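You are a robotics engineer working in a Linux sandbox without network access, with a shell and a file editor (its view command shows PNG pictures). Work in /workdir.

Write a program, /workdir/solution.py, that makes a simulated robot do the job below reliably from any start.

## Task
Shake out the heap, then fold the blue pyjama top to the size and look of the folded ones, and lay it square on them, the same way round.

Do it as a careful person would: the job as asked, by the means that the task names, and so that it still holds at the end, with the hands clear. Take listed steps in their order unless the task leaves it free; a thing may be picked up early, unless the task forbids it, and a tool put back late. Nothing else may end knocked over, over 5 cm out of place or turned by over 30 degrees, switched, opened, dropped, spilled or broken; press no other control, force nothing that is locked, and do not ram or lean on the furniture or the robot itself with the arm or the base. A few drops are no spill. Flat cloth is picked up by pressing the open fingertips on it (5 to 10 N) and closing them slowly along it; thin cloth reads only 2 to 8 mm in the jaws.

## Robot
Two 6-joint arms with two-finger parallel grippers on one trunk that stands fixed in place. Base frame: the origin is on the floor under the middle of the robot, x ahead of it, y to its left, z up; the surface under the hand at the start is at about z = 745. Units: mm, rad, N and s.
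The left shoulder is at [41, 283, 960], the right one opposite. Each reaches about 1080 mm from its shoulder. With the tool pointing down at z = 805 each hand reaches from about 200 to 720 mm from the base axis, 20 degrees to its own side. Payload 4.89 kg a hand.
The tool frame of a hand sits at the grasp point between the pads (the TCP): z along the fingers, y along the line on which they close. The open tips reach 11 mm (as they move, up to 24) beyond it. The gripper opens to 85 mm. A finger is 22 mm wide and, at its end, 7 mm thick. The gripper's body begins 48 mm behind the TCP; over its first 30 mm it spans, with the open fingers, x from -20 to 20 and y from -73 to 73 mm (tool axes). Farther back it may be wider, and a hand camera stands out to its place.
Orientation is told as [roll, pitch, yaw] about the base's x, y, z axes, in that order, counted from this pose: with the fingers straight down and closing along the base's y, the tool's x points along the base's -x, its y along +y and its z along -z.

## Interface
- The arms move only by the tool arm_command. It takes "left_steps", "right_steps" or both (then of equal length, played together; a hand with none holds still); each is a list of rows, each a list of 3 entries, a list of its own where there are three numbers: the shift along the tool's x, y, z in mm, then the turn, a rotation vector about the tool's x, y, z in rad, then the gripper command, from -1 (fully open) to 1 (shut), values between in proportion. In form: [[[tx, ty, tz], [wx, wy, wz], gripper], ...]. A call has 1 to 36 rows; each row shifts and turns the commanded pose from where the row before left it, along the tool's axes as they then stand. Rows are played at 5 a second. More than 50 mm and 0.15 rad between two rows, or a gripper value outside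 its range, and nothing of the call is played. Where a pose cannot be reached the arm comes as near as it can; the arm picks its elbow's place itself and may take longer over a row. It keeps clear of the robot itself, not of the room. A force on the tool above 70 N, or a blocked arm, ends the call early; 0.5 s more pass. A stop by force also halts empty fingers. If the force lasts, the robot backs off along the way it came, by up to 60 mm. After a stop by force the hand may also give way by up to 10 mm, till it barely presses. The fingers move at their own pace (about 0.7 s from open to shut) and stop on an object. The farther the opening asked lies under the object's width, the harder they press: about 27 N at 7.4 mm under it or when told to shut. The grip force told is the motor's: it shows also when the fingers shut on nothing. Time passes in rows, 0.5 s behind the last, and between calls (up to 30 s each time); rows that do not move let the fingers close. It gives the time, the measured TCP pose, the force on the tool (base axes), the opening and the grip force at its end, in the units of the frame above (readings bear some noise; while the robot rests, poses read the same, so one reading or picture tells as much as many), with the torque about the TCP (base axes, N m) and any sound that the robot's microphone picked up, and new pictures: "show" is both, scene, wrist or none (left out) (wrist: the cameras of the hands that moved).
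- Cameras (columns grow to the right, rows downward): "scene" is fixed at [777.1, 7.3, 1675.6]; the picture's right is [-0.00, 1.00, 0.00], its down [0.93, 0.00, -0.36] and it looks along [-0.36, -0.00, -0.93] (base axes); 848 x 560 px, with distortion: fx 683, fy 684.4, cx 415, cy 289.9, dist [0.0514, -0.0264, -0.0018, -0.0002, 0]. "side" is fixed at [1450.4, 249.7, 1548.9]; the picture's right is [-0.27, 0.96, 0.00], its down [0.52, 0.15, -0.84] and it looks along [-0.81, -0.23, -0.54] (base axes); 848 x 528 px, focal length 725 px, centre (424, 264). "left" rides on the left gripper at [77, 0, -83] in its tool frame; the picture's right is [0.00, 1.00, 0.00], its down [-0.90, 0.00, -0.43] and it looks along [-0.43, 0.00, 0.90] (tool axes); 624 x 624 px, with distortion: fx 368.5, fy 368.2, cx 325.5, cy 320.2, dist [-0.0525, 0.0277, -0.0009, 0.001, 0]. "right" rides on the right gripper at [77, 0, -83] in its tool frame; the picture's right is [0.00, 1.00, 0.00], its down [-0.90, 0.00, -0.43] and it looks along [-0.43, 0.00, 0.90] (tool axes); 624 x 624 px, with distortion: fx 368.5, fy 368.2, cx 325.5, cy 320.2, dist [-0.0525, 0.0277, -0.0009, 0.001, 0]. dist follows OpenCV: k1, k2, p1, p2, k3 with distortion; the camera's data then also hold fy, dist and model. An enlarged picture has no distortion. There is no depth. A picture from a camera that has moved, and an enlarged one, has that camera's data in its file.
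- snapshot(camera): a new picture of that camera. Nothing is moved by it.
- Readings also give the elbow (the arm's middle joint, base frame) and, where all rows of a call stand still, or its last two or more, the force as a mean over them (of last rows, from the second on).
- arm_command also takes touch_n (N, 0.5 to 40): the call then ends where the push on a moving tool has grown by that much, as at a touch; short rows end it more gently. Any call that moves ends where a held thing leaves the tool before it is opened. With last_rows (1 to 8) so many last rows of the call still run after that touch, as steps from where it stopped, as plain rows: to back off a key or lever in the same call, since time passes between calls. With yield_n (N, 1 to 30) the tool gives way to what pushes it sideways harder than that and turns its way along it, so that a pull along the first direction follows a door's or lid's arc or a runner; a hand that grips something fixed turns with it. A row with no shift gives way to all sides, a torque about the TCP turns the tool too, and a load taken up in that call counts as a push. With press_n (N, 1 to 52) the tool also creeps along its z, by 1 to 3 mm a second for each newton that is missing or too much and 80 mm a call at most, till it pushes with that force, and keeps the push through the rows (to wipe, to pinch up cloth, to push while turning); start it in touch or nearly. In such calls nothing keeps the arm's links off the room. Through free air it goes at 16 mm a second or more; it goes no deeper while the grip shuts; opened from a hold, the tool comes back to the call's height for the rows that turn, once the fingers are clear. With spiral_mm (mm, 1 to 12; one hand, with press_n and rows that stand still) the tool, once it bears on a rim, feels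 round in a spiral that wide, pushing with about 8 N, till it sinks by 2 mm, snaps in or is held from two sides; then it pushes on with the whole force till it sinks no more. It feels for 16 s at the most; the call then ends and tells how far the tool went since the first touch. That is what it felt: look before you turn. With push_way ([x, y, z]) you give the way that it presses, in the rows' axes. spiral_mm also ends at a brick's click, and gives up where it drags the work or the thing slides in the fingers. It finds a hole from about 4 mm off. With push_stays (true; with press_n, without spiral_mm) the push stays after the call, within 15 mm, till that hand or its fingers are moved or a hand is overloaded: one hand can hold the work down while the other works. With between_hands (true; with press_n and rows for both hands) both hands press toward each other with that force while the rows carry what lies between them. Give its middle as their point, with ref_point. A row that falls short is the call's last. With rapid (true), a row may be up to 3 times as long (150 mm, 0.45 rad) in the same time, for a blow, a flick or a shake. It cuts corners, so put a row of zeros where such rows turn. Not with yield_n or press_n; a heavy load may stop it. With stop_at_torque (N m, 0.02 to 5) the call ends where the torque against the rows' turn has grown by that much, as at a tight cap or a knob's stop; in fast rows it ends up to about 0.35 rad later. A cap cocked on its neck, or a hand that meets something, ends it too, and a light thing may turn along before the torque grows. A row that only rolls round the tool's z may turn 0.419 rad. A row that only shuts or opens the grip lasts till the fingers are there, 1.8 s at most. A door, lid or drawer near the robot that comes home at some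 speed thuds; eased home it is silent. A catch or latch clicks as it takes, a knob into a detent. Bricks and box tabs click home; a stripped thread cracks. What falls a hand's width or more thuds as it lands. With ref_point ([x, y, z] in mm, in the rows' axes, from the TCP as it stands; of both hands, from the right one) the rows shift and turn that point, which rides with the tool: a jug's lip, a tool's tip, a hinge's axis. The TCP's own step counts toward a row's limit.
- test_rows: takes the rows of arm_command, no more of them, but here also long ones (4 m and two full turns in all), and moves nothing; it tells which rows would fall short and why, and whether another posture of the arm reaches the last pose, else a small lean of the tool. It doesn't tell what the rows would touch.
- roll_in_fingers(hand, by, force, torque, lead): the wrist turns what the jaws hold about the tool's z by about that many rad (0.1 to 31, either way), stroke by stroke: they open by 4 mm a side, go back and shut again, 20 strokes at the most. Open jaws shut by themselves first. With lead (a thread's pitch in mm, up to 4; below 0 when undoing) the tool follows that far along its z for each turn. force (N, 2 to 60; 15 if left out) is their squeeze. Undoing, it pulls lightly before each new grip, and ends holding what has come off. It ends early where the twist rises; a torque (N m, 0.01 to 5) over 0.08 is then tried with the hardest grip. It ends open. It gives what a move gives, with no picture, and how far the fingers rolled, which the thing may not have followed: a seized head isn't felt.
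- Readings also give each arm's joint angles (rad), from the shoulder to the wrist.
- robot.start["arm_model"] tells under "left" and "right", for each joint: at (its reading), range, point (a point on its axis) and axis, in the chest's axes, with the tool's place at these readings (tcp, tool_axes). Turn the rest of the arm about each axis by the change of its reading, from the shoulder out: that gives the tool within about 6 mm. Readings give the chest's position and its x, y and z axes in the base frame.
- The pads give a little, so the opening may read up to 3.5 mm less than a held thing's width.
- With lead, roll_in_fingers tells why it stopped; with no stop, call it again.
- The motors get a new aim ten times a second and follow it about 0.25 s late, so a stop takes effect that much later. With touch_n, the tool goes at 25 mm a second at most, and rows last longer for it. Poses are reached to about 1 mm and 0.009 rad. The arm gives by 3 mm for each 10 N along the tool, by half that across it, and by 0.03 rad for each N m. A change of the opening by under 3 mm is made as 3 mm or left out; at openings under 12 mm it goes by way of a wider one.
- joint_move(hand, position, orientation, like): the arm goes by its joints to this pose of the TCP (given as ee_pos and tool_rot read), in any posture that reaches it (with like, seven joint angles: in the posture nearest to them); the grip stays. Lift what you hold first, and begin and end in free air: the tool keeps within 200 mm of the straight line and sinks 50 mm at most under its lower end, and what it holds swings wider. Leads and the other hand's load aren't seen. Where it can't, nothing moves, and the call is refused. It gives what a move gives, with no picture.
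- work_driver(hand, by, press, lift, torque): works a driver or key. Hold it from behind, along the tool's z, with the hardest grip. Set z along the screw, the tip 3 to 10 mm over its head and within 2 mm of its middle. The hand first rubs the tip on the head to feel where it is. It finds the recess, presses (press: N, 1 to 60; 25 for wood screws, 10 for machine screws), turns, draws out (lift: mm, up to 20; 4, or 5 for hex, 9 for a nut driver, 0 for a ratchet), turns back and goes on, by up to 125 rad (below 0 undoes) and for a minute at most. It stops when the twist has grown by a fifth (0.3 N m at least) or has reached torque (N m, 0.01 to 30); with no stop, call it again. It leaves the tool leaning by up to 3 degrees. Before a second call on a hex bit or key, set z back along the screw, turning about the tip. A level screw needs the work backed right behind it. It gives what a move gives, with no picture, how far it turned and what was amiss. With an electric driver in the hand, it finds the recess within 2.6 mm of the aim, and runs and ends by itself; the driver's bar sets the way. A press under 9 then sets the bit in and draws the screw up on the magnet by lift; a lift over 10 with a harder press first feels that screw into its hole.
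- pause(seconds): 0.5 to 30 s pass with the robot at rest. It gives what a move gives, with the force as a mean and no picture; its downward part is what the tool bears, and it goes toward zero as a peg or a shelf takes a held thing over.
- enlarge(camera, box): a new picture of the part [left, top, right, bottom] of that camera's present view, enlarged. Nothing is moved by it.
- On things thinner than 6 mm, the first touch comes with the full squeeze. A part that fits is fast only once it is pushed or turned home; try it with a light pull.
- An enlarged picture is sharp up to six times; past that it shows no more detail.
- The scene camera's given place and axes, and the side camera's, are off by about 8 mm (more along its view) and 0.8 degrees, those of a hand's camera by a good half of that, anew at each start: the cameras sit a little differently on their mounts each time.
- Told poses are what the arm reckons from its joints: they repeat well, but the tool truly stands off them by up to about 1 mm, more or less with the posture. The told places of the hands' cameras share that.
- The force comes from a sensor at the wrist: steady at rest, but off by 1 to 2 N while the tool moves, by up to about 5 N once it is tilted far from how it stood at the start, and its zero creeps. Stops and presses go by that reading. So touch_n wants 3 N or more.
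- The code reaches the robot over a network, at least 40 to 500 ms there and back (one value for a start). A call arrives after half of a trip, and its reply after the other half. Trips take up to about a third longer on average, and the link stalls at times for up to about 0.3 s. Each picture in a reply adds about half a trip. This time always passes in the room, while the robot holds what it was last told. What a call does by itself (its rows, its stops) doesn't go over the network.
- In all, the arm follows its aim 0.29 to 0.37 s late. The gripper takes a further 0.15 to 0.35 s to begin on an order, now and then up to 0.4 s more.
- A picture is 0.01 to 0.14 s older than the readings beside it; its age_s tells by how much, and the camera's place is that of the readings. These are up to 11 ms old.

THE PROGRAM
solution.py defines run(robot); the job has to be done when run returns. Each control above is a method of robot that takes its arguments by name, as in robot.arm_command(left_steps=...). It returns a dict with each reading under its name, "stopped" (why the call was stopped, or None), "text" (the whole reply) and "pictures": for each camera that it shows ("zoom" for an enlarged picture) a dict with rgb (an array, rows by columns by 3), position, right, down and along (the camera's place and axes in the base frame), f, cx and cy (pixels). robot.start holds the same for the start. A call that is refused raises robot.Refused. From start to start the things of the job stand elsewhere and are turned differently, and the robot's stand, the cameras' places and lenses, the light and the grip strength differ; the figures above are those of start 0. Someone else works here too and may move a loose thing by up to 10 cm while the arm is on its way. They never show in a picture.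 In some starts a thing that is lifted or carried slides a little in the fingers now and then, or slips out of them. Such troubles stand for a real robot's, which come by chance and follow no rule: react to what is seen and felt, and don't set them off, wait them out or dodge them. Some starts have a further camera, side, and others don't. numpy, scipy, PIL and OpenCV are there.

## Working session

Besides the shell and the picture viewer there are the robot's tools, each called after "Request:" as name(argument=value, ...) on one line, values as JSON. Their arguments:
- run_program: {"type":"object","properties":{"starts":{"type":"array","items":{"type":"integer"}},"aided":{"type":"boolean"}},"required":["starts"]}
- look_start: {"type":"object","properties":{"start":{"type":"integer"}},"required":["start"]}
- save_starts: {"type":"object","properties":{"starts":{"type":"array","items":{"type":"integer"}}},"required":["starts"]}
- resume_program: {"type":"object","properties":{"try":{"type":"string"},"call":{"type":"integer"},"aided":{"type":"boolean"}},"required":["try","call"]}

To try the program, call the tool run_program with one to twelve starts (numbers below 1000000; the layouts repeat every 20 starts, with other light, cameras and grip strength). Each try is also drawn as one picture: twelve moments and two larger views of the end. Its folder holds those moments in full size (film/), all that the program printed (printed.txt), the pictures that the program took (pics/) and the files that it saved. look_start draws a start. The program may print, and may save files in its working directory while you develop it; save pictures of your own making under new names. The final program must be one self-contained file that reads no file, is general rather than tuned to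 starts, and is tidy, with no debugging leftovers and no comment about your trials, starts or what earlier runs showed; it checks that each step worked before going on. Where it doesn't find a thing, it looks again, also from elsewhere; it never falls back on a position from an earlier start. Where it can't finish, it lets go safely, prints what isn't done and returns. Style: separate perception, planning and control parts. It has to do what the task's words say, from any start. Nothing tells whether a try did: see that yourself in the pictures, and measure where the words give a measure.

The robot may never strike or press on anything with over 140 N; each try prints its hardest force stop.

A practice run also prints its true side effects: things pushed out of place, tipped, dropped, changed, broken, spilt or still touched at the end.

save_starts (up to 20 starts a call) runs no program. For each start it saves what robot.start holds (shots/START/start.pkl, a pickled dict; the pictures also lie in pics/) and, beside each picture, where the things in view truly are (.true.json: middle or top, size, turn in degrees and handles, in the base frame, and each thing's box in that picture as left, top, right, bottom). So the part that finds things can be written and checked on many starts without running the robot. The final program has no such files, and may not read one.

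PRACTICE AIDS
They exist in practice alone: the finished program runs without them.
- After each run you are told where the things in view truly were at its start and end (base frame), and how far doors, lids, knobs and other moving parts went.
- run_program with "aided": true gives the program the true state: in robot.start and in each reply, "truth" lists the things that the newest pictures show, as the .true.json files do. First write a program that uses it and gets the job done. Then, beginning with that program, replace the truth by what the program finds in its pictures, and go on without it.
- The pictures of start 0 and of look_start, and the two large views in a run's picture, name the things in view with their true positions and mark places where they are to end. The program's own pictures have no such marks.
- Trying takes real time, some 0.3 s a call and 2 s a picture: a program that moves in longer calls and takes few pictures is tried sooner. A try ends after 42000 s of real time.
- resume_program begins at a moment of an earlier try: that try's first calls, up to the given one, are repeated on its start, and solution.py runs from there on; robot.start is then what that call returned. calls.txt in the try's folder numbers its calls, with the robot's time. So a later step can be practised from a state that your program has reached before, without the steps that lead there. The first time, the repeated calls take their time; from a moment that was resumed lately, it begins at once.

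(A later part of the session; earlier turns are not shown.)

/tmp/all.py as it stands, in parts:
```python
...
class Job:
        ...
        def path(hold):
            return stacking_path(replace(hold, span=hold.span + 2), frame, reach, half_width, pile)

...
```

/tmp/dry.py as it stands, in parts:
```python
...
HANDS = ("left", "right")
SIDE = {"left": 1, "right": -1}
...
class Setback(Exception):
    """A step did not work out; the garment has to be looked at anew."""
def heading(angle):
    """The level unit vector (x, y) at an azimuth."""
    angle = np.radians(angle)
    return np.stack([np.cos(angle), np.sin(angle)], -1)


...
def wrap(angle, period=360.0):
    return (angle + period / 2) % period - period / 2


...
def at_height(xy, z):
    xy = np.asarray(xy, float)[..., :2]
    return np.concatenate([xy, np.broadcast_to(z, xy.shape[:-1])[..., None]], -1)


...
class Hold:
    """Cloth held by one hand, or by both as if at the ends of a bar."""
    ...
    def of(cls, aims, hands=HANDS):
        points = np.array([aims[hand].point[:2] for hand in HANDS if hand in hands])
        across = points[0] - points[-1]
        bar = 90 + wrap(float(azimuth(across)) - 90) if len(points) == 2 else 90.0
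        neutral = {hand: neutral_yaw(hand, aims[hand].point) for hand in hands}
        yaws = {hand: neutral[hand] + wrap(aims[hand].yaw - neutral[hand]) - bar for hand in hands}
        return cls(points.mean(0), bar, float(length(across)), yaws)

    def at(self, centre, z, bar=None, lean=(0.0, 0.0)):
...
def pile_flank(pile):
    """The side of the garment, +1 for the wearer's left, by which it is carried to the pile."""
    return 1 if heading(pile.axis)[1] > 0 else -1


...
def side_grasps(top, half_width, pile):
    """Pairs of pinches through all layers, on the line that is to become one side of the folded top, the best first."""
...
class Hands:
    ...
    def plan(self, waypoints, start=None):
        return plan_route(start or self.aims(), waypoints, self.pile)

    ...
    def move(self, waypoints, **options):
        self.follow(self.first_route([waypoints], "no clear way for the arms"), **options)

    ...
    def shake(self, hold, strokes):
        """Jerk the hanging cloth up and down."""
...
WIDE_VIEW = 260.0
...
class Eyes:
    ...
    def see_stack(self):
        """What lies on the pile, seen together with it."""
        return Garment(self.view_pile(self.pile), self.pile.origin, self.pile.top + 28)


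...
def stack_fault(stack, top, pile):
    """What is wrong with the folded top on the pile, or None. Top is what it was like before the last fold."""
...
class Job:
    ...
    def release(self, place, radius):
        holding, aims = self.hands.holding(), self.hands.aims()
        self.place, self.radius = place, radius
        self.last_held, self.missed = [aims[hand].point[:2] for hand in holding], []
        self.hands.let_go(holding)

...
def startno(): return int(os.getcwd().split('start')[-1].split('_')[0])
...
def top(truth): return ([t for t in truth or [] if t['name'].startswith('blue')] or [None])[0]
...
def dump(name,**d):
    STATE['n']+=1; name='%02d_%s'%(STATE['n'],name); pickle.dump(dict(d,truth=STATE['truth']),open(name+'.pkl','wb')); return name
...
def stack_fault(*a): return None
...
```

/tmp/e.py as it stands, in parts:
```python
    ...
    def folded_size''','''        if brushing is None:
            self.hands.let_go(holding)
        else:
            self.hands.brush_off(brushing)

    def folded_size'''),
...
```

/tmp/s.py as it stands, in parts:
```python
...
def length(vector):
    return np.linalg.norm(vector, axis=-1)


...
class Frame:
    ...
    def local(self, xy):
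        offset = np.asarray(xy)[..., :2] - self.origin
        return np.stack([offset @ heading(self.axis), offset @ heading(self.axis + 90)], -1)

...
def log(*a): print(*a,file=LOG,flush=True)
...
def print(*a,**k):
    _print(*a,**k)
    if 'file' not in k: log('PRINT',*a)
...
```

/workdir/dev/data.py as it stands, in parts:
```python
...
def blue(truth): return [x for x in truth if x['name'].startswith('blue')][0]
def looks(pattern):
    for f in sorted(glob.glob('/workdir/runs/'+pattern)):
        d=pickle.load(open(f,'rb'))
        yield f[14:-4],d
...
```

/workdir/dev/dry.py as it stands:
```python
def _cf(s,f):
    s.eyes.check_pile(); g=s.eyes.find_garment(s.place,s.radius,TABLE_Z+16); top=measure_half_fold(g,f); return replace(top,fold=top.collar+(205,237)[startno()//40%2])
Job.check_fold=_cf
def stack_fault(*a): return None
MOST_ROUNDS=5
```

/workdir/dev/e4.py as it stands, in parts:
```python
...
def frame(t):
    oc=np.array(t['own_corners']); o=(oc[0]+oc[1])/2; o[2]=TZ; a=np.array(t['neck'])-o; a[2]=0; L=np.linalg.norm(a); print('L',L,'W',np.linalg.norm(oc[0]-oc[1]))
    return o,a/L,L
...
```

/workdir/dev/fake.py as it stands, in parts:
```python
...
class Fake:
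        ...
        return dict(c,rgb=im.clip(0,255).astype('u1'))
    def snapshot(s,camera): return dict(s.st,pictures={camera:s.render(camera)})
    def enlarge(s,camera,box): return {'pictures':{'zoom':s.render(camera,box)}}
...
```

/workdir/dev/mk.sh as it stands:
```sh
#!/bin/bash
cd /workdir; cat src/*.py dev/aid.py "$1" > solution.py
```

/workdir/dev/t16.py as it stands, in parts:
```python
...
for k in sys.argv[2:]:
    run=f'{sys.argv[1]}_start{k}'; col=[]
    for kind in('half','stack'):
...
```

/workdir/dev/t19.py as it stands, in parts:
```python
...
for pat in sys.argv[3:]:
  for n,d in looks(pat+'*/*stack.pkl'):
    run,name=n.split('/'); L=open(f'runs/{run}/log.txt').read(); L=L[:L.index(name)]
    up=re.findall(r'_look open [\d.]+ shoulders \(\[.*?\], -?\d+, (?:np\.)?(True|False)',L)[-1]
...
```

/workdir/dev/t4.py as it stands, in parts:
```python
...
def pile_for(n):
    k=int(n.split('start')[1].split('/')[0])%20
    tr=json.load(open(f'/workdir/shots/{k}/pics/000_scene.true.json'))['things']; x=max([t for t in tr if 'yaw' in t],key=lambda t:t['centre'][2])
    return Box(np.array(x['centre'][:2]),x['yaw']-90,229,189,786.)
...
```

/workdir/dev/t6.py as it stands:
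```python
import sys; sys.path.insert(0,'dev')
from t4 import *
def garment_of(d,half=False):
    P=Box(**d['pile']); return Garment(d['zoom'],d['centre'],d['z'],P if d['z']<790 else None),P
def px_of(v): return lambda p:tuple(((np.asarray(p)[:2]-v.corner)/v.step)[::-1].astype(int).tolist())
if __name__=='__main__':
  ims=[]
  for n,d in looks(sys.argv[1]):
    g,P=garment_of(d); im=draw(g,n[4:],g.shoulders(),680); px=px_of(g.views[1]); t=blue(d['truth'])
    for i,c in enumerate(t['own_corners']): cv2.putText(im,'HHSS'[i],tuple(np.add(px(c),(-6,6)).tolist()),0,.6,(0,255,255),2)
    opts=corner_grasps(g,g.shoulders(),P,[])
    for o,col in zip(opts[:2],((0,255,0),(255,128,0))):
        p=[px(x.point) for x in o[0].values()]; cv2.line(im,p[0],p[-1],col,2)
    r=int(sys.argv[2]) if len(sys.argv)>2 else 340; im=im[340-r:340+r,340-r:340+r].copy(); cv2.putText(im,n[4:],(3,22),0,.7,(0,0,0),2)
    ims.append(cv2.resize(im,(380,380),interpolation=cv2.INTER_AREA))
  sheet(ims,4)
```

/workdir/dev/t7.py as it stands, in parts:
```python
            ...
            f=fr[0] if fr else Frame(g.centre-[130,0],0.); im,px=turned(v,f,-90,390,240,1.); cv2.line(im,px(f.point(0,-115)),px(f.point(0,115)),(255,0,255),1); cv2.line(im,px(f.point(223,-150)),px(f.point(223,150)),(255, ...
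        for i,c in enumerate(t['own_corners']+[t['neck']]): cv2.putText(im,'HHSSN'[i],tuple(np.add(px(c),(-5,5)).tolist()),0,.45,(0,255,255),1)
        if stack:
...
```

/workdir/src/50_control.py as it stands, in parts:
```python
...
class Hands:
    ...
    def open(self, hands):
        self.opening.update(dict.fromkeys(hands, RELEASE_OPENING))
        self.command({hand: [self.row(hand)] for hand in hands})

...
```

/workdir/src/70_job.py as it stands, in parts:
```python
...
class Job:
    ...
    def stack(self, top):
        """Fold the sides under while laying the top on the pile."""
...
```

View /tmp/m1.png

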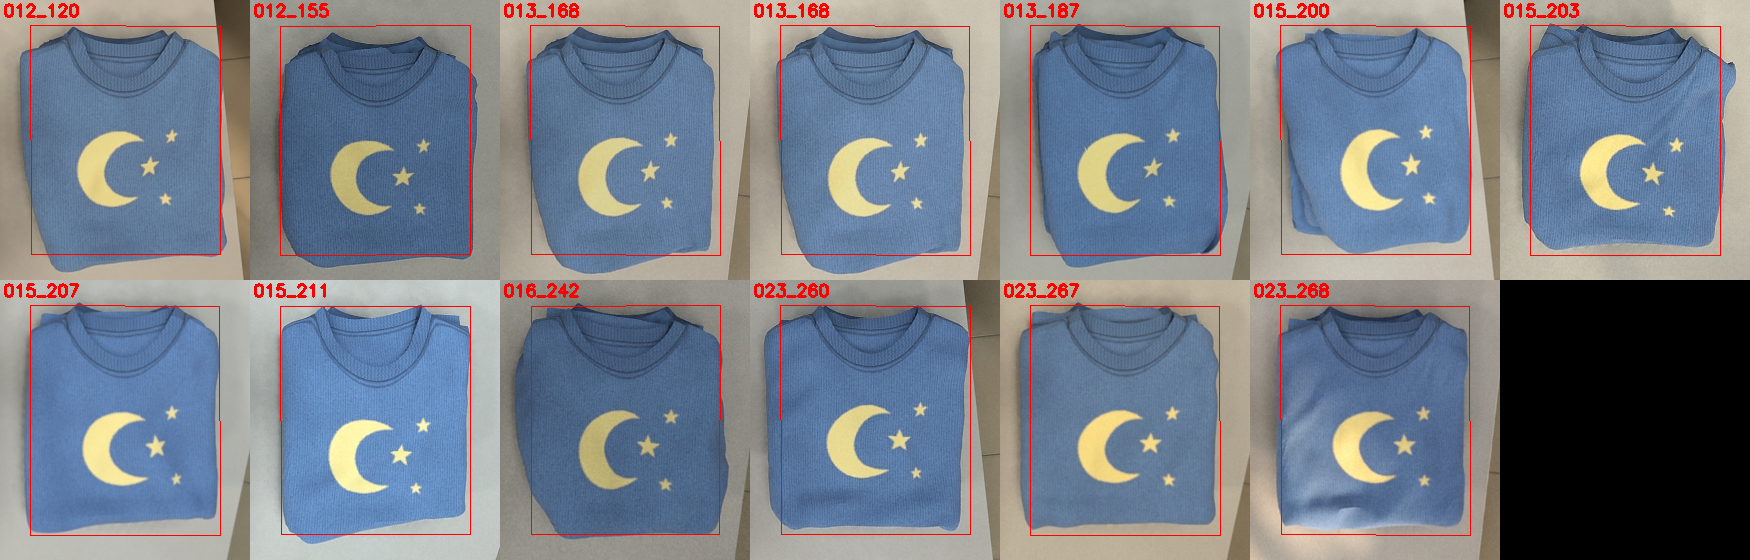

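View /tmp/m2.png

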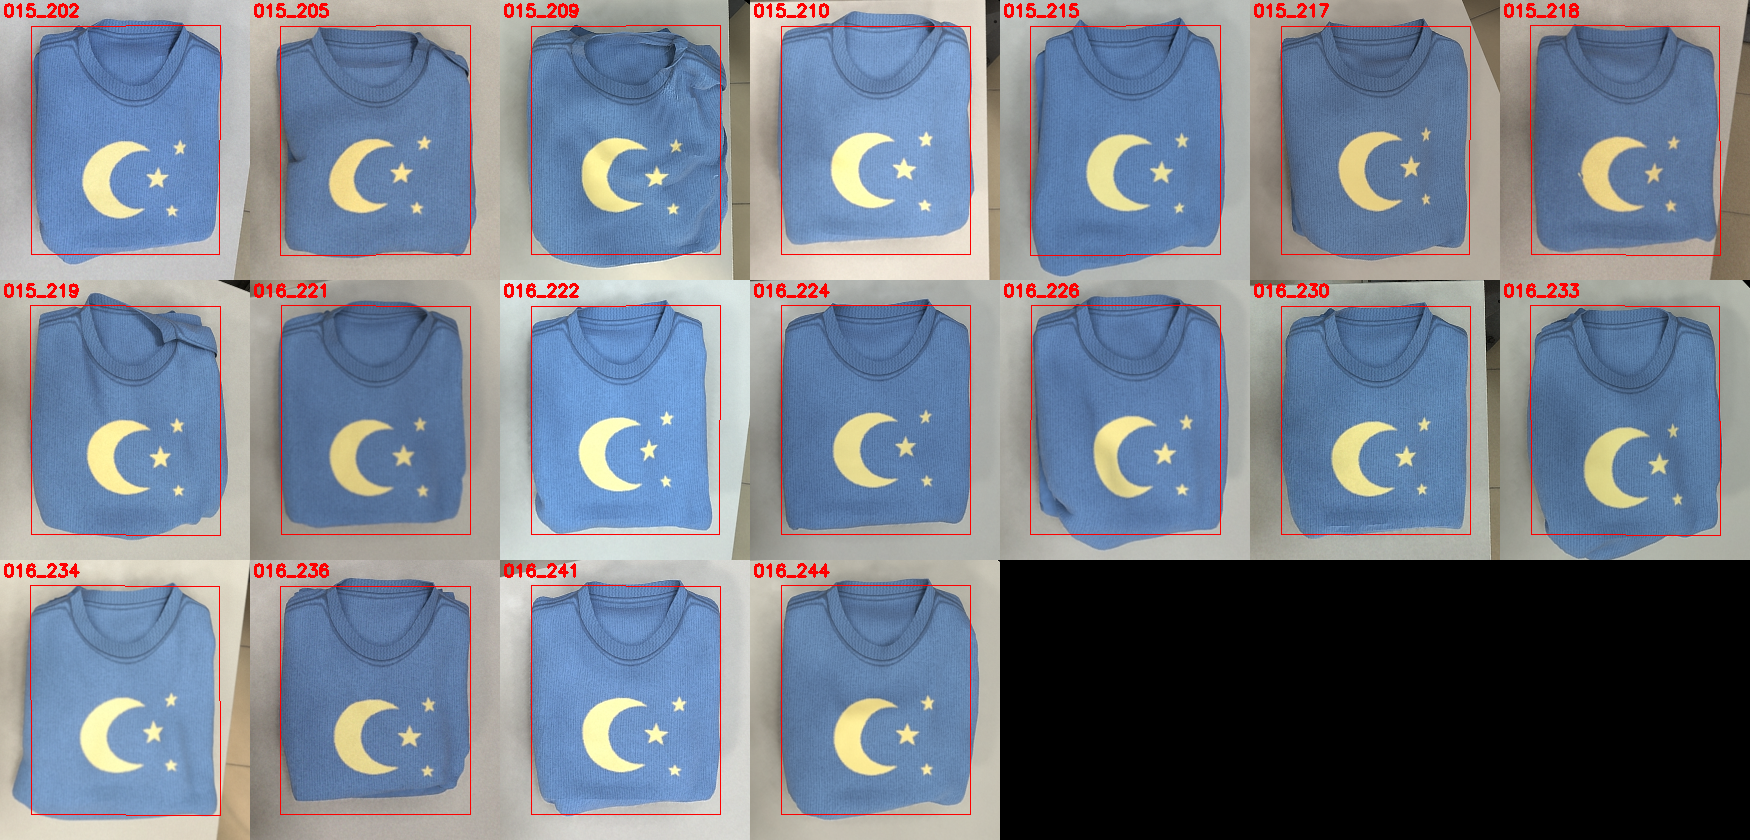

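```bash
cd /workdir; cat > dev/t20.py <<'E'
"readings during the stacking against the lower end's shape"
import sys,re; sys.path.insert(0,'dev')
from t7 import *
for pat in sys.argv[1:]:
  for n,d in looks(pat+'*/*stack.pkl'):
    run,name=n.split('/'); L=open(f'runs/{run}/log.txt').read(); L=L[:L.index(name)]
    i=L.rindex('STEP stack'); half=L[L.rindex('HALF'):].split('\n')[0]; S=L[i:].split('\n')
    W=[re.findall(r' w([\d.]+)',l) for l in S if l.startswith('   t')]; W=[w for w in W if len(w)==2 and float(w[0])<15]
    take=eval([l for l in S if l.startswith('TAKE')][0][5:].replace('np.float64','')); span=length(np.subtract(take['left'][0],take['right'][0]))
    g,P=garment_of(d); fr=g.front
    if not fr: continue
    a,c=fr.frame.local(fr.outline).T; ends=[a[(abs(c-x)<6)].max() if (abs(c-x)<6).any() else 0 for x in(-70,-45,0,45,70)]
    print(run[:3],run[9:],half[5:].replace('collar','c').replace('slope','s'),'span %.0f'%span,'w',W[0],W[-1],'end-fold',(np.array(ends)-float(half.split()[2])).round().astype(int),'lean',take['left'][3],take['right'][3],flush=True)
E
python3 dev/t20.py 015 016 023 2>&1 | tr -d "'" | cut -c1-200
```

```text
015 200 fold 211 c 6 hem 38 s 0.03 True span 110 w [4.1, 4.9] [4.1, 4.3] end-fold [-13   5   3  -1  -1] lean [-3, -3] [3, 3]
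015 202 fold 200 c -13 hem -0 s -0.02 False span 111 w [5.9, 4.4] [4.1, 3.7] end-fold [20 22  8  0 -5] lean [11, -5] [-7, 3]
015 203 fold 211 c 3 hem 38 s -0.00 True span 111 w [3.5, 4.5] [3.2, 4.0] end-fold [ 0  2 -5 -7 -7] lean [-8, -3] [15, 5]
015 205 fold 208 c -13 hem 16 s 0.06 False span 120 w [3.6, 6.4] [3.2, 4.8] end-fold [ 6 10  7  1  2] lean [0, 0] [-3, 3]
015 207 fold 212 c 5 hem 40 s -0.01 True span 110 w [5.2, 4.4] [3.9, 3.6] end-fold [ 2 -2 -4 -4 -3] lean [-2, -3] [2, 3]
015 209 fold 204 c -13 hem 9 s 0.00 False span 113 w [4.4, 4.8] [4.4, 4.4] end-fold [12 20 20 12  6] lean [3, -3] [-3, 3]
015 210 fold 205 c -13 hem 10 s -0.03 False span 110 w [3.8, 5.2] [3.5, 4.9] end-fold [ 4  2 -2 -5 -8] lean [3, -3] [-3, 3]
015 211 fold 203 c -11 hem 22 s -0.10 True span 110 w [5.9, 4.3] [5.1, 3.9] end-fold [18 17  6 -4 -8] lean [-2, -3] [2, 3]
015 215 fold 220 c -13 hem 40 s -0.09 False span 112 w [4.5, 4.5] [3.8, 3.8] end-fold [ 11   9   3 -11 -12] lean [0, 0] [-3, 3]
015 217 fold 209 c -13 hem 17 s 0.09 False span 123 w [4.9, 4.2] [4.6, 4.2] end-fold [ 4 13 14  5  5] lean [3, -3] [-6, 5]
015 218 fold 204 c -13 hem 9 s -0.04 False span 110 w [4.9, 4.3] [4.1, 3.5] end-fold [ 9  8  5  0 -5] lean [15, -6] [-4, 2]
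015 219 fold 207 c -13 hem 13 s -0.02 False span 112 w [5.2, 4.4] [4.0, 4.0] end-fold [  3   5   9  -3 -11] lean [3, -3] [-3, 3]
016 221 fold 201 c -13 hem 2 s -0.01 False span 110 w [3.6, 5.9] [2.8, 4.5] end-fold [ 2  2  0 -1 -4] lean [2, -3] [-2, 3]
016 222 fold 210 c -15 hem 20 s 0.08 False span 126 w [4.8, 5.5] [4.1, 4.4] end-fold [ 4  2 -1 -1  3] lean [12, -3] [-8, 2]
016 224 fold 212 c -13 hem 23 s -0.02 False span 117 w [4.5, 4.5] [3.6, 3.9] end-fold [ 2  1 -2 -4 -3] lean [0, 0] [-3, 3]
016 226 fold 210 c -23 hem 19 s -0.07 False span 120 w [4.8, 4.1] [4.1, 4.1] end-fold [ 7 20 10  0 -3] lean [11, -5] [-7, 3]
016 230 fold 207 c -20 hem 14 s 0.03 False span 124 w [8.1, 4.8] [4.8, 4.4] end-fold [ 6  2  2 -2 -2] lean [0, 0] [-3, 3]
016 233 fold 204 c -25 hem 8 s 0.00 False span 123 w [4.0, 4.8] [3.5, 4.5] end-fold [15 23 15  2 -4] lean [0, 0] [-3, 3]
016 234 fold 210 c -16 hem 20 s 0.04 False span 123 w [6.3, 5.0] [4.3, 4.0] end-fold [8 8 8 5 6] lean [11, -4] [-8, 3]
016 236 fold 198 c -17 hem -4 s -0.01 False span 110 w [3.5, 5.1] [2.9, 4.5] end-fold [  1  -1  -2  -6 -12] lean [3, -3] [-3, 3]
016 241 fold 209 c -18 hem 18 s -0.06 False span 115 w [4.0, 4.8] [3.6, 4.0] end-fold [  4   3  -3  -9 -10] lean [0, 0] [-2, 3]
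016 242 fold 214 c 0 hem 44 s 0.05 True span 113 w [5.2, 6.0] [4.4, 4.8] end-fold [4 7 7 3 2] lean [-2, -3] [2, 3]
016 244 fold 211 c -22 hem 23 s -0.00 False span 128 w [4.3, 4.3] [3.5, 3.5] end-fold [ 3  6 -1 -9 -7] lean [0, 0] [0, 0]
023 260 fold 223 c 0 hem 63 s 0.03 True span 110 w [7.6, 5.8] [5.0, 5.0] end-fold [-2 -1 -3 -2  1] lean [-3, -3] [3, 3]
023 262 fold 217 c -14 hem 35 s -0.02 False span 121 w [6.1, 4.8] [4.8, 4.4] end-fold [ -8  -5  -4 -10  -9] lean [7, -3] [-7, 3]
023 263 fold 201 c -14 hem 3 s -0.02 False span 110 w [6.1, 5.7] [4.4, 4.8] end-fold [3 2 3 3 3] lean [15, -6] [-7, 3]
023 264 fold 214 c -13 hem 28 s -0.05 False span 117 w [6.5, 4.7] [5.3, 4.3] end-fold [-1  3  0 -4 -5] lean [0, 0] [-3, 3]
023 265 fold 208 c -17 hem 15 s 0.03 False span 121 w [7.0, 6.4] [5.1, 4.8] end-fold [ 2  3  1 -3 -3] lean [0, 0] [-3, 3]
023 266 fold 219 c -18 hem 39 s -0.04 False span 118 w [4.8, 4.8] [4.0, 4.4] end-fold [12 12 12  3  2] lean [19, -6] [0, 0]
023 267 fold 216 c 0 hem 47 s -0.00 True span 110 w [5.9, 4.3] [4.3, 4.3] end-fold [ 0 -1 -4 -4 -4] lean [-2, -3] [2, 3]
023 268 fold 223 c 0 hem 62 s 0.00 True span 111 w [3.7, 5.4] [3.7, 4.4] end-fold [-9 -8 -9 -9 -7] lean [-7, -4] [10, 6]
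023 269 fold 203 c -14 hem 5 s -0.01 False span 110 w [3.2, 7.2] [2.8, 4.8] end-fold [ 9 16  5 -5 -7] lean [3, -3] [-3, 3]
023 270 fold 206 c -17 hem 12 s -0.03 False span 114 w [6.1, 4.5] [4.5, 4.5] end-fold [13 14  9  0 -3] lean [0, 0] [-3, 3]
023 271 fold 207 c -21 hem 14 s -0.06 False span 117 w [4.3, 4.8] [4.1, 4.1] end-fold [ 7  7  8 -1 -9] lean [7, -3] [-7, 3]
```

```bash
cd /workdir; cat > dev/e24.py <<'E'
def _mod(W,far,axis,way,js,dz=0,drift=0,lead=0):
    for j,share in js.items():
        span=length(W[j]['left'].point-W[j]['right'].point); shrink=(span-np.sqrt(span**2-(share*dz)**2-(share*lead)**2))/2
        for h,a in W[j].items():
            s=1 if h==far else -1
            a.point=a.point+at_height((share*drift-s*shrink)*heading(axis)-s*share*lead/2*heading(way),s*share*dz/2)
PEEL=((1.38,.91,0),(1.62,.58,0),(1.2,.55,0),(.75,.45,15),(.32,.3,30),(.085,.17,40),(0.,.125,40))
BASE=SIDE_RETURN
ORDER='ABCDEFGH'
def _stack(s,top):
    global SIDE_RETURN
    hands,pile,hw=s.hands,s.hands.pile,s.folded_size()[1]; flank=pile_flank(pile); far=[h for h in HANDS if SIDE[h]==flank][0]; way=pile.axis-90*flank
    path=partial(stacking_path,top=top,half_width=hw,pile=pile)
    if not any(s.take(g,wrap(pile.axis-top.frame.axis),path) for g in side_grasps(top,hw,pile)): raise Setback('no side')
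    hold=hands.hold(); hands.move(path(hold)[:3],shift=38,rest=2); rng=np.random.RandomState(startno()); order=list(rng.permutation(list(ORDER)))+list(rng.permutation(list(ORDER)))[:4]
    try:
      for i,v in enumerate(order):
        SIDE_RETURN=PEEL if v=='E' else BASE; W=path(hold); SIDE_RETURN=BASE
        m=partial(_mod,W,far,pile.axis,way)
        if v=='B': m({3:1,4:1,5:.7,6:.3},dz=40)
        if v=='C': m({8:.5,9:1,10:1,11:.4},dz=35)
        if v=='D': m({3:1,4:1,5:.6,6:.25},drift=-30)
        if v=='G': m({8:.6,9:1,10:1,11:.5},lead=35)
        if not hands.plan(W[3:]): log('SKIP',v); continue
        if v=='H': hands.shake(hands.hold(),2)
        if v=='F': hands.move(W[3:8],shift=30); hands.move(W[8:],shift=85,rest=1)
        else: hands.move(W[3:],shift=30)
        P={c:hands.robot.snapshot(camera=c)['pictures'][c] for c in('scene','left','right')}
        log(dump('cycle',pictures=P,v=str(v),i=i,pile=vars(pile),offsets=s.eyes.offsets),v)
        if i<len(order)-1:
            W=path(hold); up=Hold.of(W[9]); hands.move([up.at(up.centre-20*heading(way),pile.top+190),up.at(up.centre-10*heading(way),pile.top+320),W[2]],shift=40,rest=2)
    except Setback as t:
        log('TROUBLE',t); raise StopIteration
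    s.release(pile.origin,WIDE_VIEW); s.eyes.see_stack(); hands.pat(); log('VERDICT',stack_fault(s.eyes.see_stack(),top,pile)); raise StopIteration
Job.stack=_stack
_adv=Job.advance
def _advance(s):
    if s.hands.reading['time_s']>190: raise StopIteration
    _adv(s)
Job.advance=_advance
E
cat dev/dry.py dev/e24.py > /tmp/e.py; bash dev/mk.sh /tmp/e.py; sed -i "s/def snapshot(s,camera): return dict(s.st,pictures={camera:s.render(camera)})/def snapshot(s,camera): return dict(s.st,pictures={camera:s.render(camera if camera in HANDS else 'left')})/" dev/fake.py
(timeout 500 python3 dev/fake.py /workdir/solution.py 0 1 2 4 6 7 > /tmp/a.txt 2>&1 &) ; timeout 500 python3 dev/fake.py /workdir/solution.py 28 30 32 33 34 36 > /tmp/b.txt 2>&1; sleep 5; grep -v "^    sleeves" /tmp/a.txt /tmp/b.txt | cut -c1-200 | head -40; grep -c cycle /tmp/f_start{0,1,2,4,6,7,28,30,32,33,34,36}/log.txt | tr '\n' ' '; grep -h "SKIP\|TROUBLE" /tmp/f_start{0,1,2,4,6,7,28,30,32,33,34,36}/log.txt | sort | uniq -c; grep -o "== end.*" /tmp/a.txt /tmp/b.txt
```

```text
/tmp/a.txt:    half [698.  25.] 40 bar 130;    packet [ 480. -136.] 36 bar 36;== end 1 272.2 98 cpu 16.9
/tmp/a.txt:    half [695.  48.] 35 bar 125;    packet [461. -86.] 37 bar 37;== end 6 270.2 96 cpu 14.3
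/tmp/a.txt:    half [ 792. -248.] 60 bar 150;    packet [511. -85.] 59 bar 59;== end 7 262.2 95 cpu 15.2
/tmp/b.txt:    half [843. 130.] 115 bar 25;    packet [ 511. -143.] 38 bar 38;== end 36 274.2 95 cpu 15.7
/tmp/f_start0/log.txt:12 /tmp/f_start1/log.txt:12 /tmp/f_start2/log.txt:12 /tmp/f_start4/log.txt:12 /tmp/f_start6/log.txt:12 /tmp/f_start7/log.txt:12 /tmp/f_start28/log.txt:12 /tmp/f_start30/log.txt:12 /tmp/f_start32/log.txt:12 /tmp/f_start33/log.txt:12 /tmp/f_start34/log.txt:12 /tmp/f_start36/log.txt:12 /tmp/a.txt:== end 0 270.0 96 cpu 15.8
/tmp/a.txt:== end 1 272.2 98 cpu 16.9
/tmp/a.txt:== end 2 260.8 95 cpu 12.0
/tmp/a.txt:== end 4 266.7 95 cpu 14.1
/tmp/a.txt:== end 6 270.2 96 cpu 14.3
/tmp/a.txt:== end 7 262.2 95 cpu 15.2
/tmp/b.txt:== end 28 276.8 95 cpu 13.9
/tmp/b.txt:== end 30 261.1 94 cpu 15.5
/tmp/b.txt:== end 32 260.8 96 cpu 11.3
/tmp/b.txt:== end 33 263.2 95 cpu 12.8
/tmp/b.txt:== end 34 265.2 94 cpu 15.7
/tmp/b.txt:== end 36 274.2 95 cpu 15.7
```

```bash
cd /workdir; bash dev/mk.sh dev/e24.py; grep -c "_cf" solution.py
```

```text
0
```

Request:
run_program(starts=[280,261,282,284,286,287,288,290,292,293,294,296], aided=true)

```text
start 280: the program ran to its end; ended at 307 s after 187 calls; force stops 0; side effects: none; picture: runs/026_start280/film.png
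truly, at the start (base frame, mm): blue pyjama top middle [728.0, -218.0, 777.0], its own corners (two of the hem, then the upper outer ends) [[799.0, -268.0, 747.0], [731.0, -226.0, 746.0], [764.0, -114.0, 746.0], [716.0, -311.0, 746.0]], the middle of its top edge [684.0, -135.0, 747.0], 20% lying open; folded pyjama top middle [519.0, 32.0, 776.0], turned 129.0 degrees; folded pyjama top middle [511.0, 32.0, 755.0], turned 126.0 degrees
truly, at the end (base frame, mm): blue pyjama top middle [549.0, 54.0, 802.0], its own corners (two of the hem, then the upper outer ends) [[519.0, 152.0, 790.0], [619.0, 112.0, 767.0], [538.0, -10.0, 791.0], [498.0, 55.0, 788.0]], the middle of its top edge [447.0, -34.0, 788.0], 28% lying open; folded pyjama top middle [519.0, 32.0, 776.0], turned 129.0 degrees; folded pyjama top middle [511.0, 32.0, 755.0], turned 126.0 degrees

start 261: the program ran to its end; ended at 300 s after 185 calls; force stops 0; side effects: none; picture: runs/026_start261/film.png
truly, at the start (base frame, mm): blue pyjama top middle [743.0, -206.0, 777.0], its own corners (two of the hem, then the upper outer ends) [[672.0, -156.0, 747.0], [740.0, -198.0, 746.0], [707.0, -310.0, 746.0], [755.0, -114.0, 746.0]], the middle of its top edge [786.0, -289.0, 747.0], 21% lying open; folded pyjama top middle [581.0, -45.0, 776.0], turned 123.0 degrees; folded pyjama top middle [573.0, -43.0, 755.0], turned 120.0 degrees
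truly, at the end (base frame, mm): blue pyjama top middle [613.0, -34.0, 801.0], its own corners (two of the hem, then the upper outer ends) [[681.0, 47.0, 747.0], [674.0, -2.0, 790.0], [599.0, -87.0, 812.0], [569.0, -34.0, 798.0]], the middle of its top edge [483.0, -117.0, 805.0], 30% lying open; folded pyjama top middle [581.0, -45.0, 776.0], turned 123.0 degrees; folded pyjama top middle [573.0, -43.0, 755.0], turned 120.0 degrees

start 282: the program ran to its end; ended at 328 s after 186 calls; force stops 0; side effects: none; picture: runs/026_start282/film.png
truly, at the start (base frame, mm): blue pyjama top middle [743.0, -206.0, 777.0], its own corners (two of the hem, then the upper outer ends) [[672.0, -156.0, 747.0], [740.0, -198.0, 746.0], [707.0, -310.0, 746.0], [755.0, -113.0, 746.0]], the middle of its top edge [786.0, -289.0, 747.0], 21% lying open; folded pyjama top middle [544.0, 21.0, 776.0], turned 143.0 degrees; folded pyjama top middle [536.0, 20.0, 755.0], turned 140.0 degrees
truly, at the end (base frame, mm): blue pyjama top middle [564.0, 40.0, 802.0], its own corners (two of the hem, then the upper outer ends) [[534.0, 118.0, 790.0], [629.0, 114.0, 754.0], [574.0, -19.0, 804.0], [511.0, 26.0, 788.0]], the middle of its top edge [478.0, -72.0, 791.0], 28% lying open; folded pyjama top middle [544.0, 21.0, 776.0], turned 143.0 degrees; folded pyjama top middle [536.0, 20.0, 755.0], turned 141.0 degrees

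start 284: the program ran to its end; ended at 363 s after 185 calls; force stops 0; side effects: none; picture: runs/026_start284/film.png
truly, at the start (base frame, mm): blue pyjama top middle [707.0, -242.0, 777.0], its own corners (two of the hem, then the upper outer ends) [[636.0, -192.0, 747.0], [704.0, -233.0, 746.0], [672.0, -345.0, 746.0], [719.0, -149.0, 746.0]], the middle of its top edge [751.0, -325.0, 747.0], 21% lying open; folded pyjama top middle [544.0, -78.0, 776.0], turned 132.0 degrees; folded pyjama top middle [535.0, -78.0, 755.0], turned 129.0 degrees
truly, at the end (base frame, mm): blue pyjama top middle [570.0, -61.0, 803.0], its own corners (two of the hem, then the upper outer ends) [[586.0, 13.0, 788.0], [619.0, -6.0, 804.0], [572.0, -119.0, 810.0], [521.0, -83.0, 788.0]], the middle of its top edge [466.0, -159.0, 796.0], 28% lying open; folded pyjama top middle [543.0, -78.0, 776.0], turned 132.0 degrees; folded pyjama top middle [535.0, -78.0, 755.0], turned 129.0 degrees

start 286: the program ran to its end; ended at 217 s after 105 calls; force stops 0; side effects: none; picture: runs/026_start286/film.png
truly, at the start (base frame, mm): blue pyjama top middle [743.0, -206.0, 777.0], its own corners (two of the hem, then the upper outer ends) [[672.0, -156.0, 747.0], [740.0, -198.0, 746.0], [707.0, -310.0, 746.0], [755.0, -114.0, 746.0]], the middle of its top edge [786.0, -289.0, 747.0], 21% lying open; folded pyjama top middle [559.0, 8.0, 776.0], turned 125.0 degrees; folded pyjama top middle [550.0, 9.0, 755.0], turned 122.0 degrees
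truly, at the end (base frame, mm): blue pyjama top middle [849.0, -177.0, 755.0], its own corners (two of the hem, then the upper outer ends) [[865.0, 27.0, 763.0], [1033.0, -159.0, 758.0], [908.0, -331.0, 752.0], [676.0, -161.0, 776.0]], the middle of its top edge [715.0, -332.0, 751.0], 66% lying open; folded pyjama top middle [559.0, 8.0, 776.0], turned 125.0 degrees; folded pyjama top middle [550.0, 9.0, 755.0], turned 122.0 degrees

start 287: the program ran to its end; ended at 396 s after 184 calls; force stops 0; side effects: none; picture: runs/026_start287/film.png
truly, at the start (base frame, mm): blue pyjama top middle [728.0, -218.0, 777.0], its own corners (two of the hem, then the upper outer ends) [[799.0, -268.0, 747.0], [731.0, -226.0, 746.0], [764.0, -114.0, 746.0], [716.0, -311.0, 746.0]], the middle of its top edge [684.0, -135.0, 747.0], 20% lying open; folded pyjama top middle [566.0, 38.0, 776.0], turned 147.0 degrees; folded pyjama top middle [558.0, 36.0, 755.0], turned 145.0 degrees
truly, at the end (base frame, mm): blue pyjama top middle [583.0, 51.0, 802.0], its own corners (two of the hem, then the upper outer ends) [[528.0, 59.0, 788.0], [549.0, -3.0, 797.0], [615.0, 9.0, 807.0], [554.0, 43.0, 793.0]], the middle of its top edge [524.0, -46.0, 791.0], 27% lying open; folded pyjama top middle [566.0, 38.0, 776.0], turned 147.0 degrees; folded pyjama top middle [558.0, 36.0, 755.0], turned 145.0 degrees

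start 288: the program ran to its end; ended at 292 s after 184 calls; force stops 0; side effects: none; picture: runs/026_start288/film.png
truly, at the start (base frame, mm): blue pyjama top middle [728.0, -289.0, 777.0], its own corners (two of the hem, then the upper outer ends) [[799.0, -338.0, 747.0], [731.0, -297.0, 746.0], [764.0, -185.0, 746.0], [716.0, -381.0, 746.0]], the middle of its top edge [684.0, -205.0, 747.0], 20% lying open; folded pyjama top middle [565.0, -16.0, 776.0], turned 142.0 degrees; folded pyjama top middle [557.0, -18.0, 755.0], turned 139.0 degrees
truly, at the end (base frame, mm): blue pyjama top middle [615.0, 26.0, 794.0], its own corners (two of the hem, then the upper outer ends) [[669.0, 85.0, 747.0], [679.0, 88.0, 777.0], [591.0, -52.0, 803.0], [544.0, 21.0, 795.0]], the middle of its top edge [529.0, -86.0, 788.0], 31% lying open; folded pyjama top middle [565.0, -16.0, 776.0], turned 142.0 degrees; folded pyjama top middle [557.0, -18.0, 755.0], turned 139.0 degrees

start 290: the program ran to its end; ended at 314 s after 184 calls; force stops 0; side effects: none; picture: runs/026_start290/film.png
truly, at the start (base frame, mm): blue pyjama top middle [672.0, -277.0, 777.0], its own corners (two of the hem, then the upper outer ends) [[601.0, -227.0, 747.0], [669.0, -268.0, 746.0], [636.0, -380.0, 746.0], [684.0, -184.0, 746.0]], the middle of its top edge [716.0, -360.0, 747.0], 21% lying open; folded pyjama top middle [438.0, -58.0, 776.0], turned 134.0 degrees; folded pyjama top middle [430.0, -59.0, 755.0], turned 131.0 degrees
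truly, at the end (base frame, mm): blue pyjama top middle [465.0, -37.0, 801.0], its own corners (two of the hem, then the upper outer ends) [[439.0, 60.0, 788.0], [519.0, 44.0, 757.0], [474.0, -105.0, 803.0], [429.0, -55.0, 790.0]], the middle of its top edge [369.0, -145.0, 788.0], 29% lying open; folded pyjama top middle [438.0, -58.0, 776.0], turned 134.0 degrees; folded pyjama top middle [430.0, -59.0, 755.0], turned 131.0 degrees

start 292: the program ran to its end; ended at 358 s after 186 calls; force stops 0; side effects: none; picture: runs/026_start292/film.png
truly, at the start (base frame, mm): blue pyjama top middle [778.0, -241.0, 777.0], its own corners (two of the hem, then the upper outer ends) [[707.0, -192.0, 747.0], [775.0, -233.0, 746.0], [742.0, -345.0, 746.0], [790.0, -149.0, 746.0]], the middle of its top edge [822.0, -325.0, 747.0], 21% lying open; folded pyjama top middle [589.0, -11.0, 776.0], turned 141.0 degrees; folded pyjama top middle [581.0, -12.0, 755.0], turned 138.0 degrees
truly, at the end (base frame, mm): blue pyjama top middle [618.0, 4.0, 802.0], its own corners (two of the hem, then the upper outer ends) [[590.0, 99.0, 788.0], [675.0, 75.0, 787.0], [621.0, -57.0, 809.0], [579.0, -8.0, 788.0]], the middle of its top edge [524.0, -97.0, 788.0], 29% lying open; folded pyjama top middle [589.0, -11.0, 776.0], turned 141.0 degrees; folded pyjama top middle [581.0, -12.0, 755.0], turned 138.0 degrees

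start 293: the program ran to its end; ended at 326 s after 189 calls; force stops 0; side effects: none; picture: runs/026_start293/film.png
truly, at the start (base frame, mm): blue pyjama top middle [707.0, -312.0, 777.0], its own corners (two of the hem, then the upper outer ends) [[636.0, -263.0, 747.0], [704.0, -304.0, 746.0], [672.0, -416.0, 746.0], [719.0, -220.0, 746.0]], the middle of its top edge [751.0, -395.0, 747.0], 21% lying open; folded pyjama top middle [536.0, -105.0, 776.0], turned 140.0 degrees; folded pyjama top middle [528.0, -106.0, 755.0], turned 138.0 degrees
truly, at the end (base frame, mm): blue pyjama top middle [564.0, -72.0, 798.0], its own corners (two of the hem, then the upper outer ends) [[561.0, 21.0, 771.0], [621.0, -5.0, 779.0], [569.0, -138.0, 800.0], [501.0, -83.0, 792.0]], the middle of its top edge [479.0, -188.0, 788.0], 30% lying open; folded pyjama top middle [536.0, -104.0, 776.0], turned 140.0 degrees; folded pyjama top middle [528.0, -106.0, 755.0], turned 138.0 degrees

start 294: the program ran to its end; ended at 342 s after 186 calls; force stops 0; side effects: none; picture: runs/026_start294/film.png
truly, at the start (base frame, mm): blue pyjama top middle [743.0, -206.0, 777.0], its own corners (two of the hem, then the upper outer ends) [[672.0, -156.0, 747.0], [740.0, -198.0, 746.0], [707.0, -310.0, 746.0], [755.0, -113.0, 746.0]], the middle of its top edge [786.0, -289.0, 747.0], 21% lying open; folded pyjama top middle [526.0, 32.0, 776.0], turned 142.0 degrees
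truly, at the end (base frame, mm): blue pyjama top middle [548.0, 50.0, 803.0], its own corners (two of the hem, then the upper outer ends) [[564.0, 146.0, 774.0], [602.0, 135.0, 790.0], [549.0, 0.0, 800.0], [502.0, 48.0, 787.0]], the middle of its top edge [457.0, -59.0, 789.0], 29% lying open; folded pyjama top middle [526.0, 32.0, 776.0], turned 142.0 degrees; folded pyjama top middle [518.0, 31.0, 755.0], turned 139.0 degrees

start 296: the program ran to its end; ended at 206 s after 131 calls; force stops 0; side effects: none; picture: runs/026_start296/film.png
truly, at the start (base frame, mm): blue pyjama top middle [778.0, -241.0, 777.0], its own corners (two of the hem, then the upper outer ends) [[707.0, -192.0, 747.0], [775.0, -233.0, 746.0], [742.0, -345.0, 746.0], [790.0, -149.0, 746.0]], the middle of its top edge [822.0, -325.0, 747.0], 21% lying open; folded pyjama top middle [607.0, -49.0, 776.0], turned 125.0 degrees; folded pyjama top middle [599.0, -48.0, 755.0], turned 122.0 degrees
truly, at the end (base frame, mm): blue pyjama top middle [880.0, 149.0, 753.0], its own corners (two of the hem, then the upper outer ends) [[909.0, 384.0, 747.0], [737.0, 277.0, 753.0], [748.0, -8.0, 751.0], [1080.0, 204.0, 773.0]], the middle of its top edge [889.0, 51.0, 761.0], 71% lying open; folded pyjama top middle [607.0, -49.0, 776.0], turned 125.0 degrees; folded pyjama top middle [599.0, -48.0, 755.0], turned 122.0 degrees
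```

```bash
cd /workdir; grep -h "PRINT\|TROUBLE\|SKIP" runs/026_start*/log.txt | sort | uniq -c; grep "PRINT\|TROUBLE" runs/026_start{286,296}/log.txt; cat > dev/t21.py <<'E'
import sys,re; sys.path.insert(0,'dev')
from t7 import *
for k in sys.argv[2:]:
    run=f'{sys.argv[1]}_start{k}'; L=open(f'runs/{run}/log.txt').read(); print(k,re.findall('HALF.*',L)[-1:] ); line=''
    for n,d in looks(run+'/*cycle.pkl'):
        t=blue(d['truth']); T=pile_for(n); c=T.local(np.array(t['corners'])); h=T.local(np.array(t['own_corners'][:2])); w=re.findall(r' w([\d.]+)',L[:L.index(n.split('/')[1])].split('\n')[-2])
        print(f"   {d['v']} end {c[:,0].max():.0f} top {c[:,0].min():.0f} free {c[:,1].min():.0f} c {T.local(np.array(t['centre']))[0]:.0f} hems {h[:,0].round().astype(int)} {h[:,1].round().astype(int)} w {w}")
E
python3 dev/t21.py 026 280 261 282 284 287 288 290 292 293 294 296 | tr -d "'" | awk '/^   /{n++; if(n<=8) print; next} {n=0; print}'
```

```text
280 [HALF fold 215 collar 0 hem 46 slope 0.03 True]
   D end 109 top -104 free -97 c 6 hems [-98 -80] [-47  39] w [4.0, 6.0]
   G end 108 top -98 free -84 c 12 hems [-77 -79] [-20  32] w [4.0, 5.2]
   C end 115 top -98 free -90 c 14 hems [-77 -80] [-23  35] w [3.5, 4.8]
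   H end 110 top -98 free -86 c 12 hems [-80 -80] [-18  33] w [3.2, 4.5]
   A end 112 top -99 free -88 c 12 hems [-75 -80] [-21  31] w [2.8, 4.5]
   E end 112 top -98 free -91 c 13 hems [-77 -80] [-27  31] w [2.5, 4.0]
   B end 126 top -99 free -106 c 22 hems [-24 -79] [ 9 30] w [2.5, 3.5]
   F end 112 top -102 free -88 c 11 hems [-66 -82] [-13  26] w [2.5, 3.5]
261 [HALF fold 209 collar -27 hem 18 slope -0.03 False]
   G end 121 top -93 free -91 c 11 hems [-48 -90] [18 57] w [4.1, 4.8]
   H end 118 top -103 free -87 c 10 hems [-51 -88] [17 56] w [3.7, 4.4]
   B end 122 top -93 free -100 c 20 hems [ -3 -88] [27 43] w [3.7, 3.7]
   E end 119 top -97 free -95 c 11 hems [-44 -83] [14 39] w [2.7, 3.1]
   D end 139 top -103 free -95 c 27 hems [117  70] [ 19 -14] w [2.7, 3.1]
   C end 144 top -89 free -103 c 31 hems [110  88] [ 24 -24] w [2.7, 3.1]
   F end 141 top -97 free -96 c 32 hems [115  97] [ 19 -14] w [2.7, 2.7]
   A end 143 top -99 free -92 c 31 hems [116  99] [ 22 -13] w [2.7, 2.7]
282 [HALF fold 202 collar -24 hem 4 slope -0.04 False]
   F end 117 top -100 free -93 c 9 hems [ -59 -100] [-12  38] w [3.6, 4.4]
   G end 124 top -102 free -91 c 9 hems [-63 -97] [-8 34] w [3.1, 3.9]
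   D end 114 top -98 free -99 c 3 hems [ -79 -100] [-26  36] w [2.9, 3.6]
   E end 119 top -102 free -94 c 8 hems [-66 -99] [-9 32] w [2.9, 3.1]
   H end 119 top -97 free -92 c 8 hems [ -63 -100] [-8 31] w [2.3, 3.1]
   C end 122 top -100 free -96 c 9 hems [-65 -93] [-10  30] w [2.3, 3.1]
   A end 115 top -95 free -100 c 6 hems [-63 -98] [-3 30] w [2.3, 3.1]
   B end 123 top -96 free -95 c 17 hems [-15 -95] [27 21] w [2.3, 3.1]
284 [HALF fold 202 collar -22 hem 5 slope -0.02 False]
   C end 106 top -101 free -85 c 8 hems [-67 -76] [11 19] w [2.9, 4.4]
   H end 95 top -105 free -83 c 6 hems [-60 -74] [23 18] w [2.3, 4.0]
   G end 97 top -104 free -90 c 7 hems [-46 -74] [32 13] w [2.3, 3.6]
   F end 96 top -108 free -93 c 5 hems [-47 -74] [34 10] w [2.3, 3.6]
   D end 96 top -121 free -88 c -2 hems [-73 -75] [13  8] w [2.3, 3.2]
   A end 103 top -110 free -95 c 5 hems [-48 -74] [41  5] w [2.3, 3.2]
   B end 125 top -104 free -73 c 20 hems [  9 -67] [39  2] w [2.3, 2.9]
   E end 121 top -96 free -77 c 24 hems [20 45] [79 13] w [2.3, 2.9]
287 [HALF fold 225 collar 0 hem 65 slope -0.00 True]
   B end 122 top -90 free -104 c 19 hems [-14 -53] [ 4 62] w [6.5, 5.2]
   A end 113 top -91 free -89 c 12 hems [-48 -55] [11 57] w [5.7, 4.4]
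   F end 109 top -90 free -95 c 11 hems [-53 -54] [ 3 54] w [4.7, 4.4]
   E end 110 top -93 free -92 c 12 hems [-48 -55] [ 8 48] w [3.6, 3.9]
   C end 109 top -94 free -102 c 12 hems [-52 -60] [ 6 49] w [3.1, 3.9]
   G end 112 top -95 free -97 c 13 hems [-46 -57] [20 42] w [3.1, 3.9]
   D end 105 top -98 free -98 c 5 hems [-70 -67] [10 33] w [3.1, 3.6]
   H end 104 top -100 free -94 c 13 hems [-23 -65] [37  3] w [3.1, 3.6]
288 [HALF fold 214 collar 0 hem 43 slope -0.05 True]
   E end 118 top -84 free -90 c 16 hems [-41 -61] [36 16] w [4.9, 3.0]
   H end 156 top -82 free -85 c 42 hems [81 17] [ 78 -43] w [4.6, 3.0]
   D end 151 top -88 free -76 c 38 hems [99 25] [ 75 -17] w [4.2, 3.0]
   F end 155 top -89 free -72 c 46 hems [112  42] [ 52 -27] w [3.4, 2.7]
   G end 157 top -84 free -76 c 49 hems [115  55] [ 58 -13] w [3.4, 2.7]
   A end 165 top -85 free -81 c 52 hems [140  76] [ 41 -19] w [3.4, 2.7]
   B end 191 top -83 free -87 c 59 hems [151 122] [ 20 -14] w [3.0, 2.3]
   C end 193 top -82 free -87 c 54 hems [133 122] [48 -5] w [3.0, 2.3]
290 [HALF fold 205 collar -17 hem 10 slope 0.02 False]
   C end 110 top -93 free -98 c 11 hems [-77 -70] [-21  26] w [4.0, 4.4]
   B end 131 top -87 free -94 c 24 hems [-23 -68] [ 0 20] w [3.6, 4.4]
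   D end 108 top -98 free -89 c 7 hems [-76 -69] [-5 18] w [3.2, 4.0]
   G end 112 top -95 free -88 c 9 hems [-63 -65] [14 17] w [2.8, 3.6]
   H end 108 top -92 free -93 c 9 hems [-65 -62] [ 0 11] w [2.4, 3.2]
   A end 104 top -95 free -87 c 11 hems [-44 -61] [23  0] w [2.4, 3.2]
   F end 135 top -109 free -89 c 29 hems [ 65 113] [31 30] w [2.4, 2.8]
   E end 123 top -111 free -89 c 26 hems [ 62 123] [72 25] w [2.4, 2.8]
292 [HALF fold 209 collar -15 hem 17 slope -0.04 False]
   H end 122 top -99 free -89 c 12 hems [-53 -93] [-13  38] w [3.2, 4.9]
   F end 124 top -100 free -92 c 13 hems [-45 -95] [-9 38] w [3.2, 4.3]
   D end 106 top -99 free -97 c 6 hems [-68 -96] [-20  38] w [3.2, 4.1]
   B end 133 top -98 free -101 c 20 hems [ -6 -98] [ 8 38] w [2.7, 3.5]
   A end 116 top -98 free -100 c 11 hems [-48 -97] [-15  34] w [2.7, 3.2]
   C end 130 top -97 free -106 c 18 hems [-38 -85] [-7 19] w [2.7, 3.2]
   G end 132 top -95 free -94 c 41 hems [ 52 111] [ 46 -22] w [2.4, 2.7]
   E end 137 top -100 free -88 c 39 hems [ 50 118] [ 57 -12] w [2.4, 2.7]
293 [HALF fold 210 collar -16 hem 20 slope 0.01 False]
   B end 120 top -111 free -92 c 14 hems [-38 -88] [10 37] w [3.9, 4.5]
   H end 105 top -101 free -91 c 6 hems [-72 -89] [-7 38] w [2.4, 4.5]
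   A end 112 top -102 free -84 c 6 hems [-74 -88] [ 4 36] w [2.4, 3.9]
   C end 118 top -96 free -91 c 10 hems [-70 -84] [ 1 29] w [2.4, 3.9]
   D end 104 top -107 free -96 c 2 hems [-90 -85] [-11  23] w [2.4, 3.3]
   E end 103 top -108 free -84 c 12 hems [-46 -69] [30  5] w [2.4, 3.3]
   F end 160 top -107 free -82 c 35 hems [ 98 117] [36 11] w [2.4, 3.3]
   G end 160 top -104 free -82 c 35 hems [107 122] [83  6] w [2.4, 3.3]
294 [HALF fold 203 collar -15 hem 6 slope -0.02 False]
   D end 97 top -104 free -98 c -2 hems [-112  -92] [-35  23] w [3.7, 4.1]
   E end 100 top -102 free -96 c 4 hems [-86 -96] [-7 19] w [3.1, 4.1]
   H end 99 top -100 free -86 c 5 hems [-81 -93] [ 4 12] w [3.1, 3.7]
   A end 99 top -94 free -92 c 10 hems [-67 -89] [9 8] w [2.7, 3.7]
   B end 115 top -97 free -105 c 25 hems [-12 -85] [21  6] w [2.7, 3.1]
   G end 96 top -93 free -112 c 12 hems [-32 -81] [16  1] w [2.7, 3.1]
   F end 113 top -102 free -91 c 9 hems [-37 -80] [27 -4] w [2.7, 2.7]
   C end 144 top -94 free -90 c 32 hems [114 128] [67 -1] w [2.7, 2.7]
296 []
```

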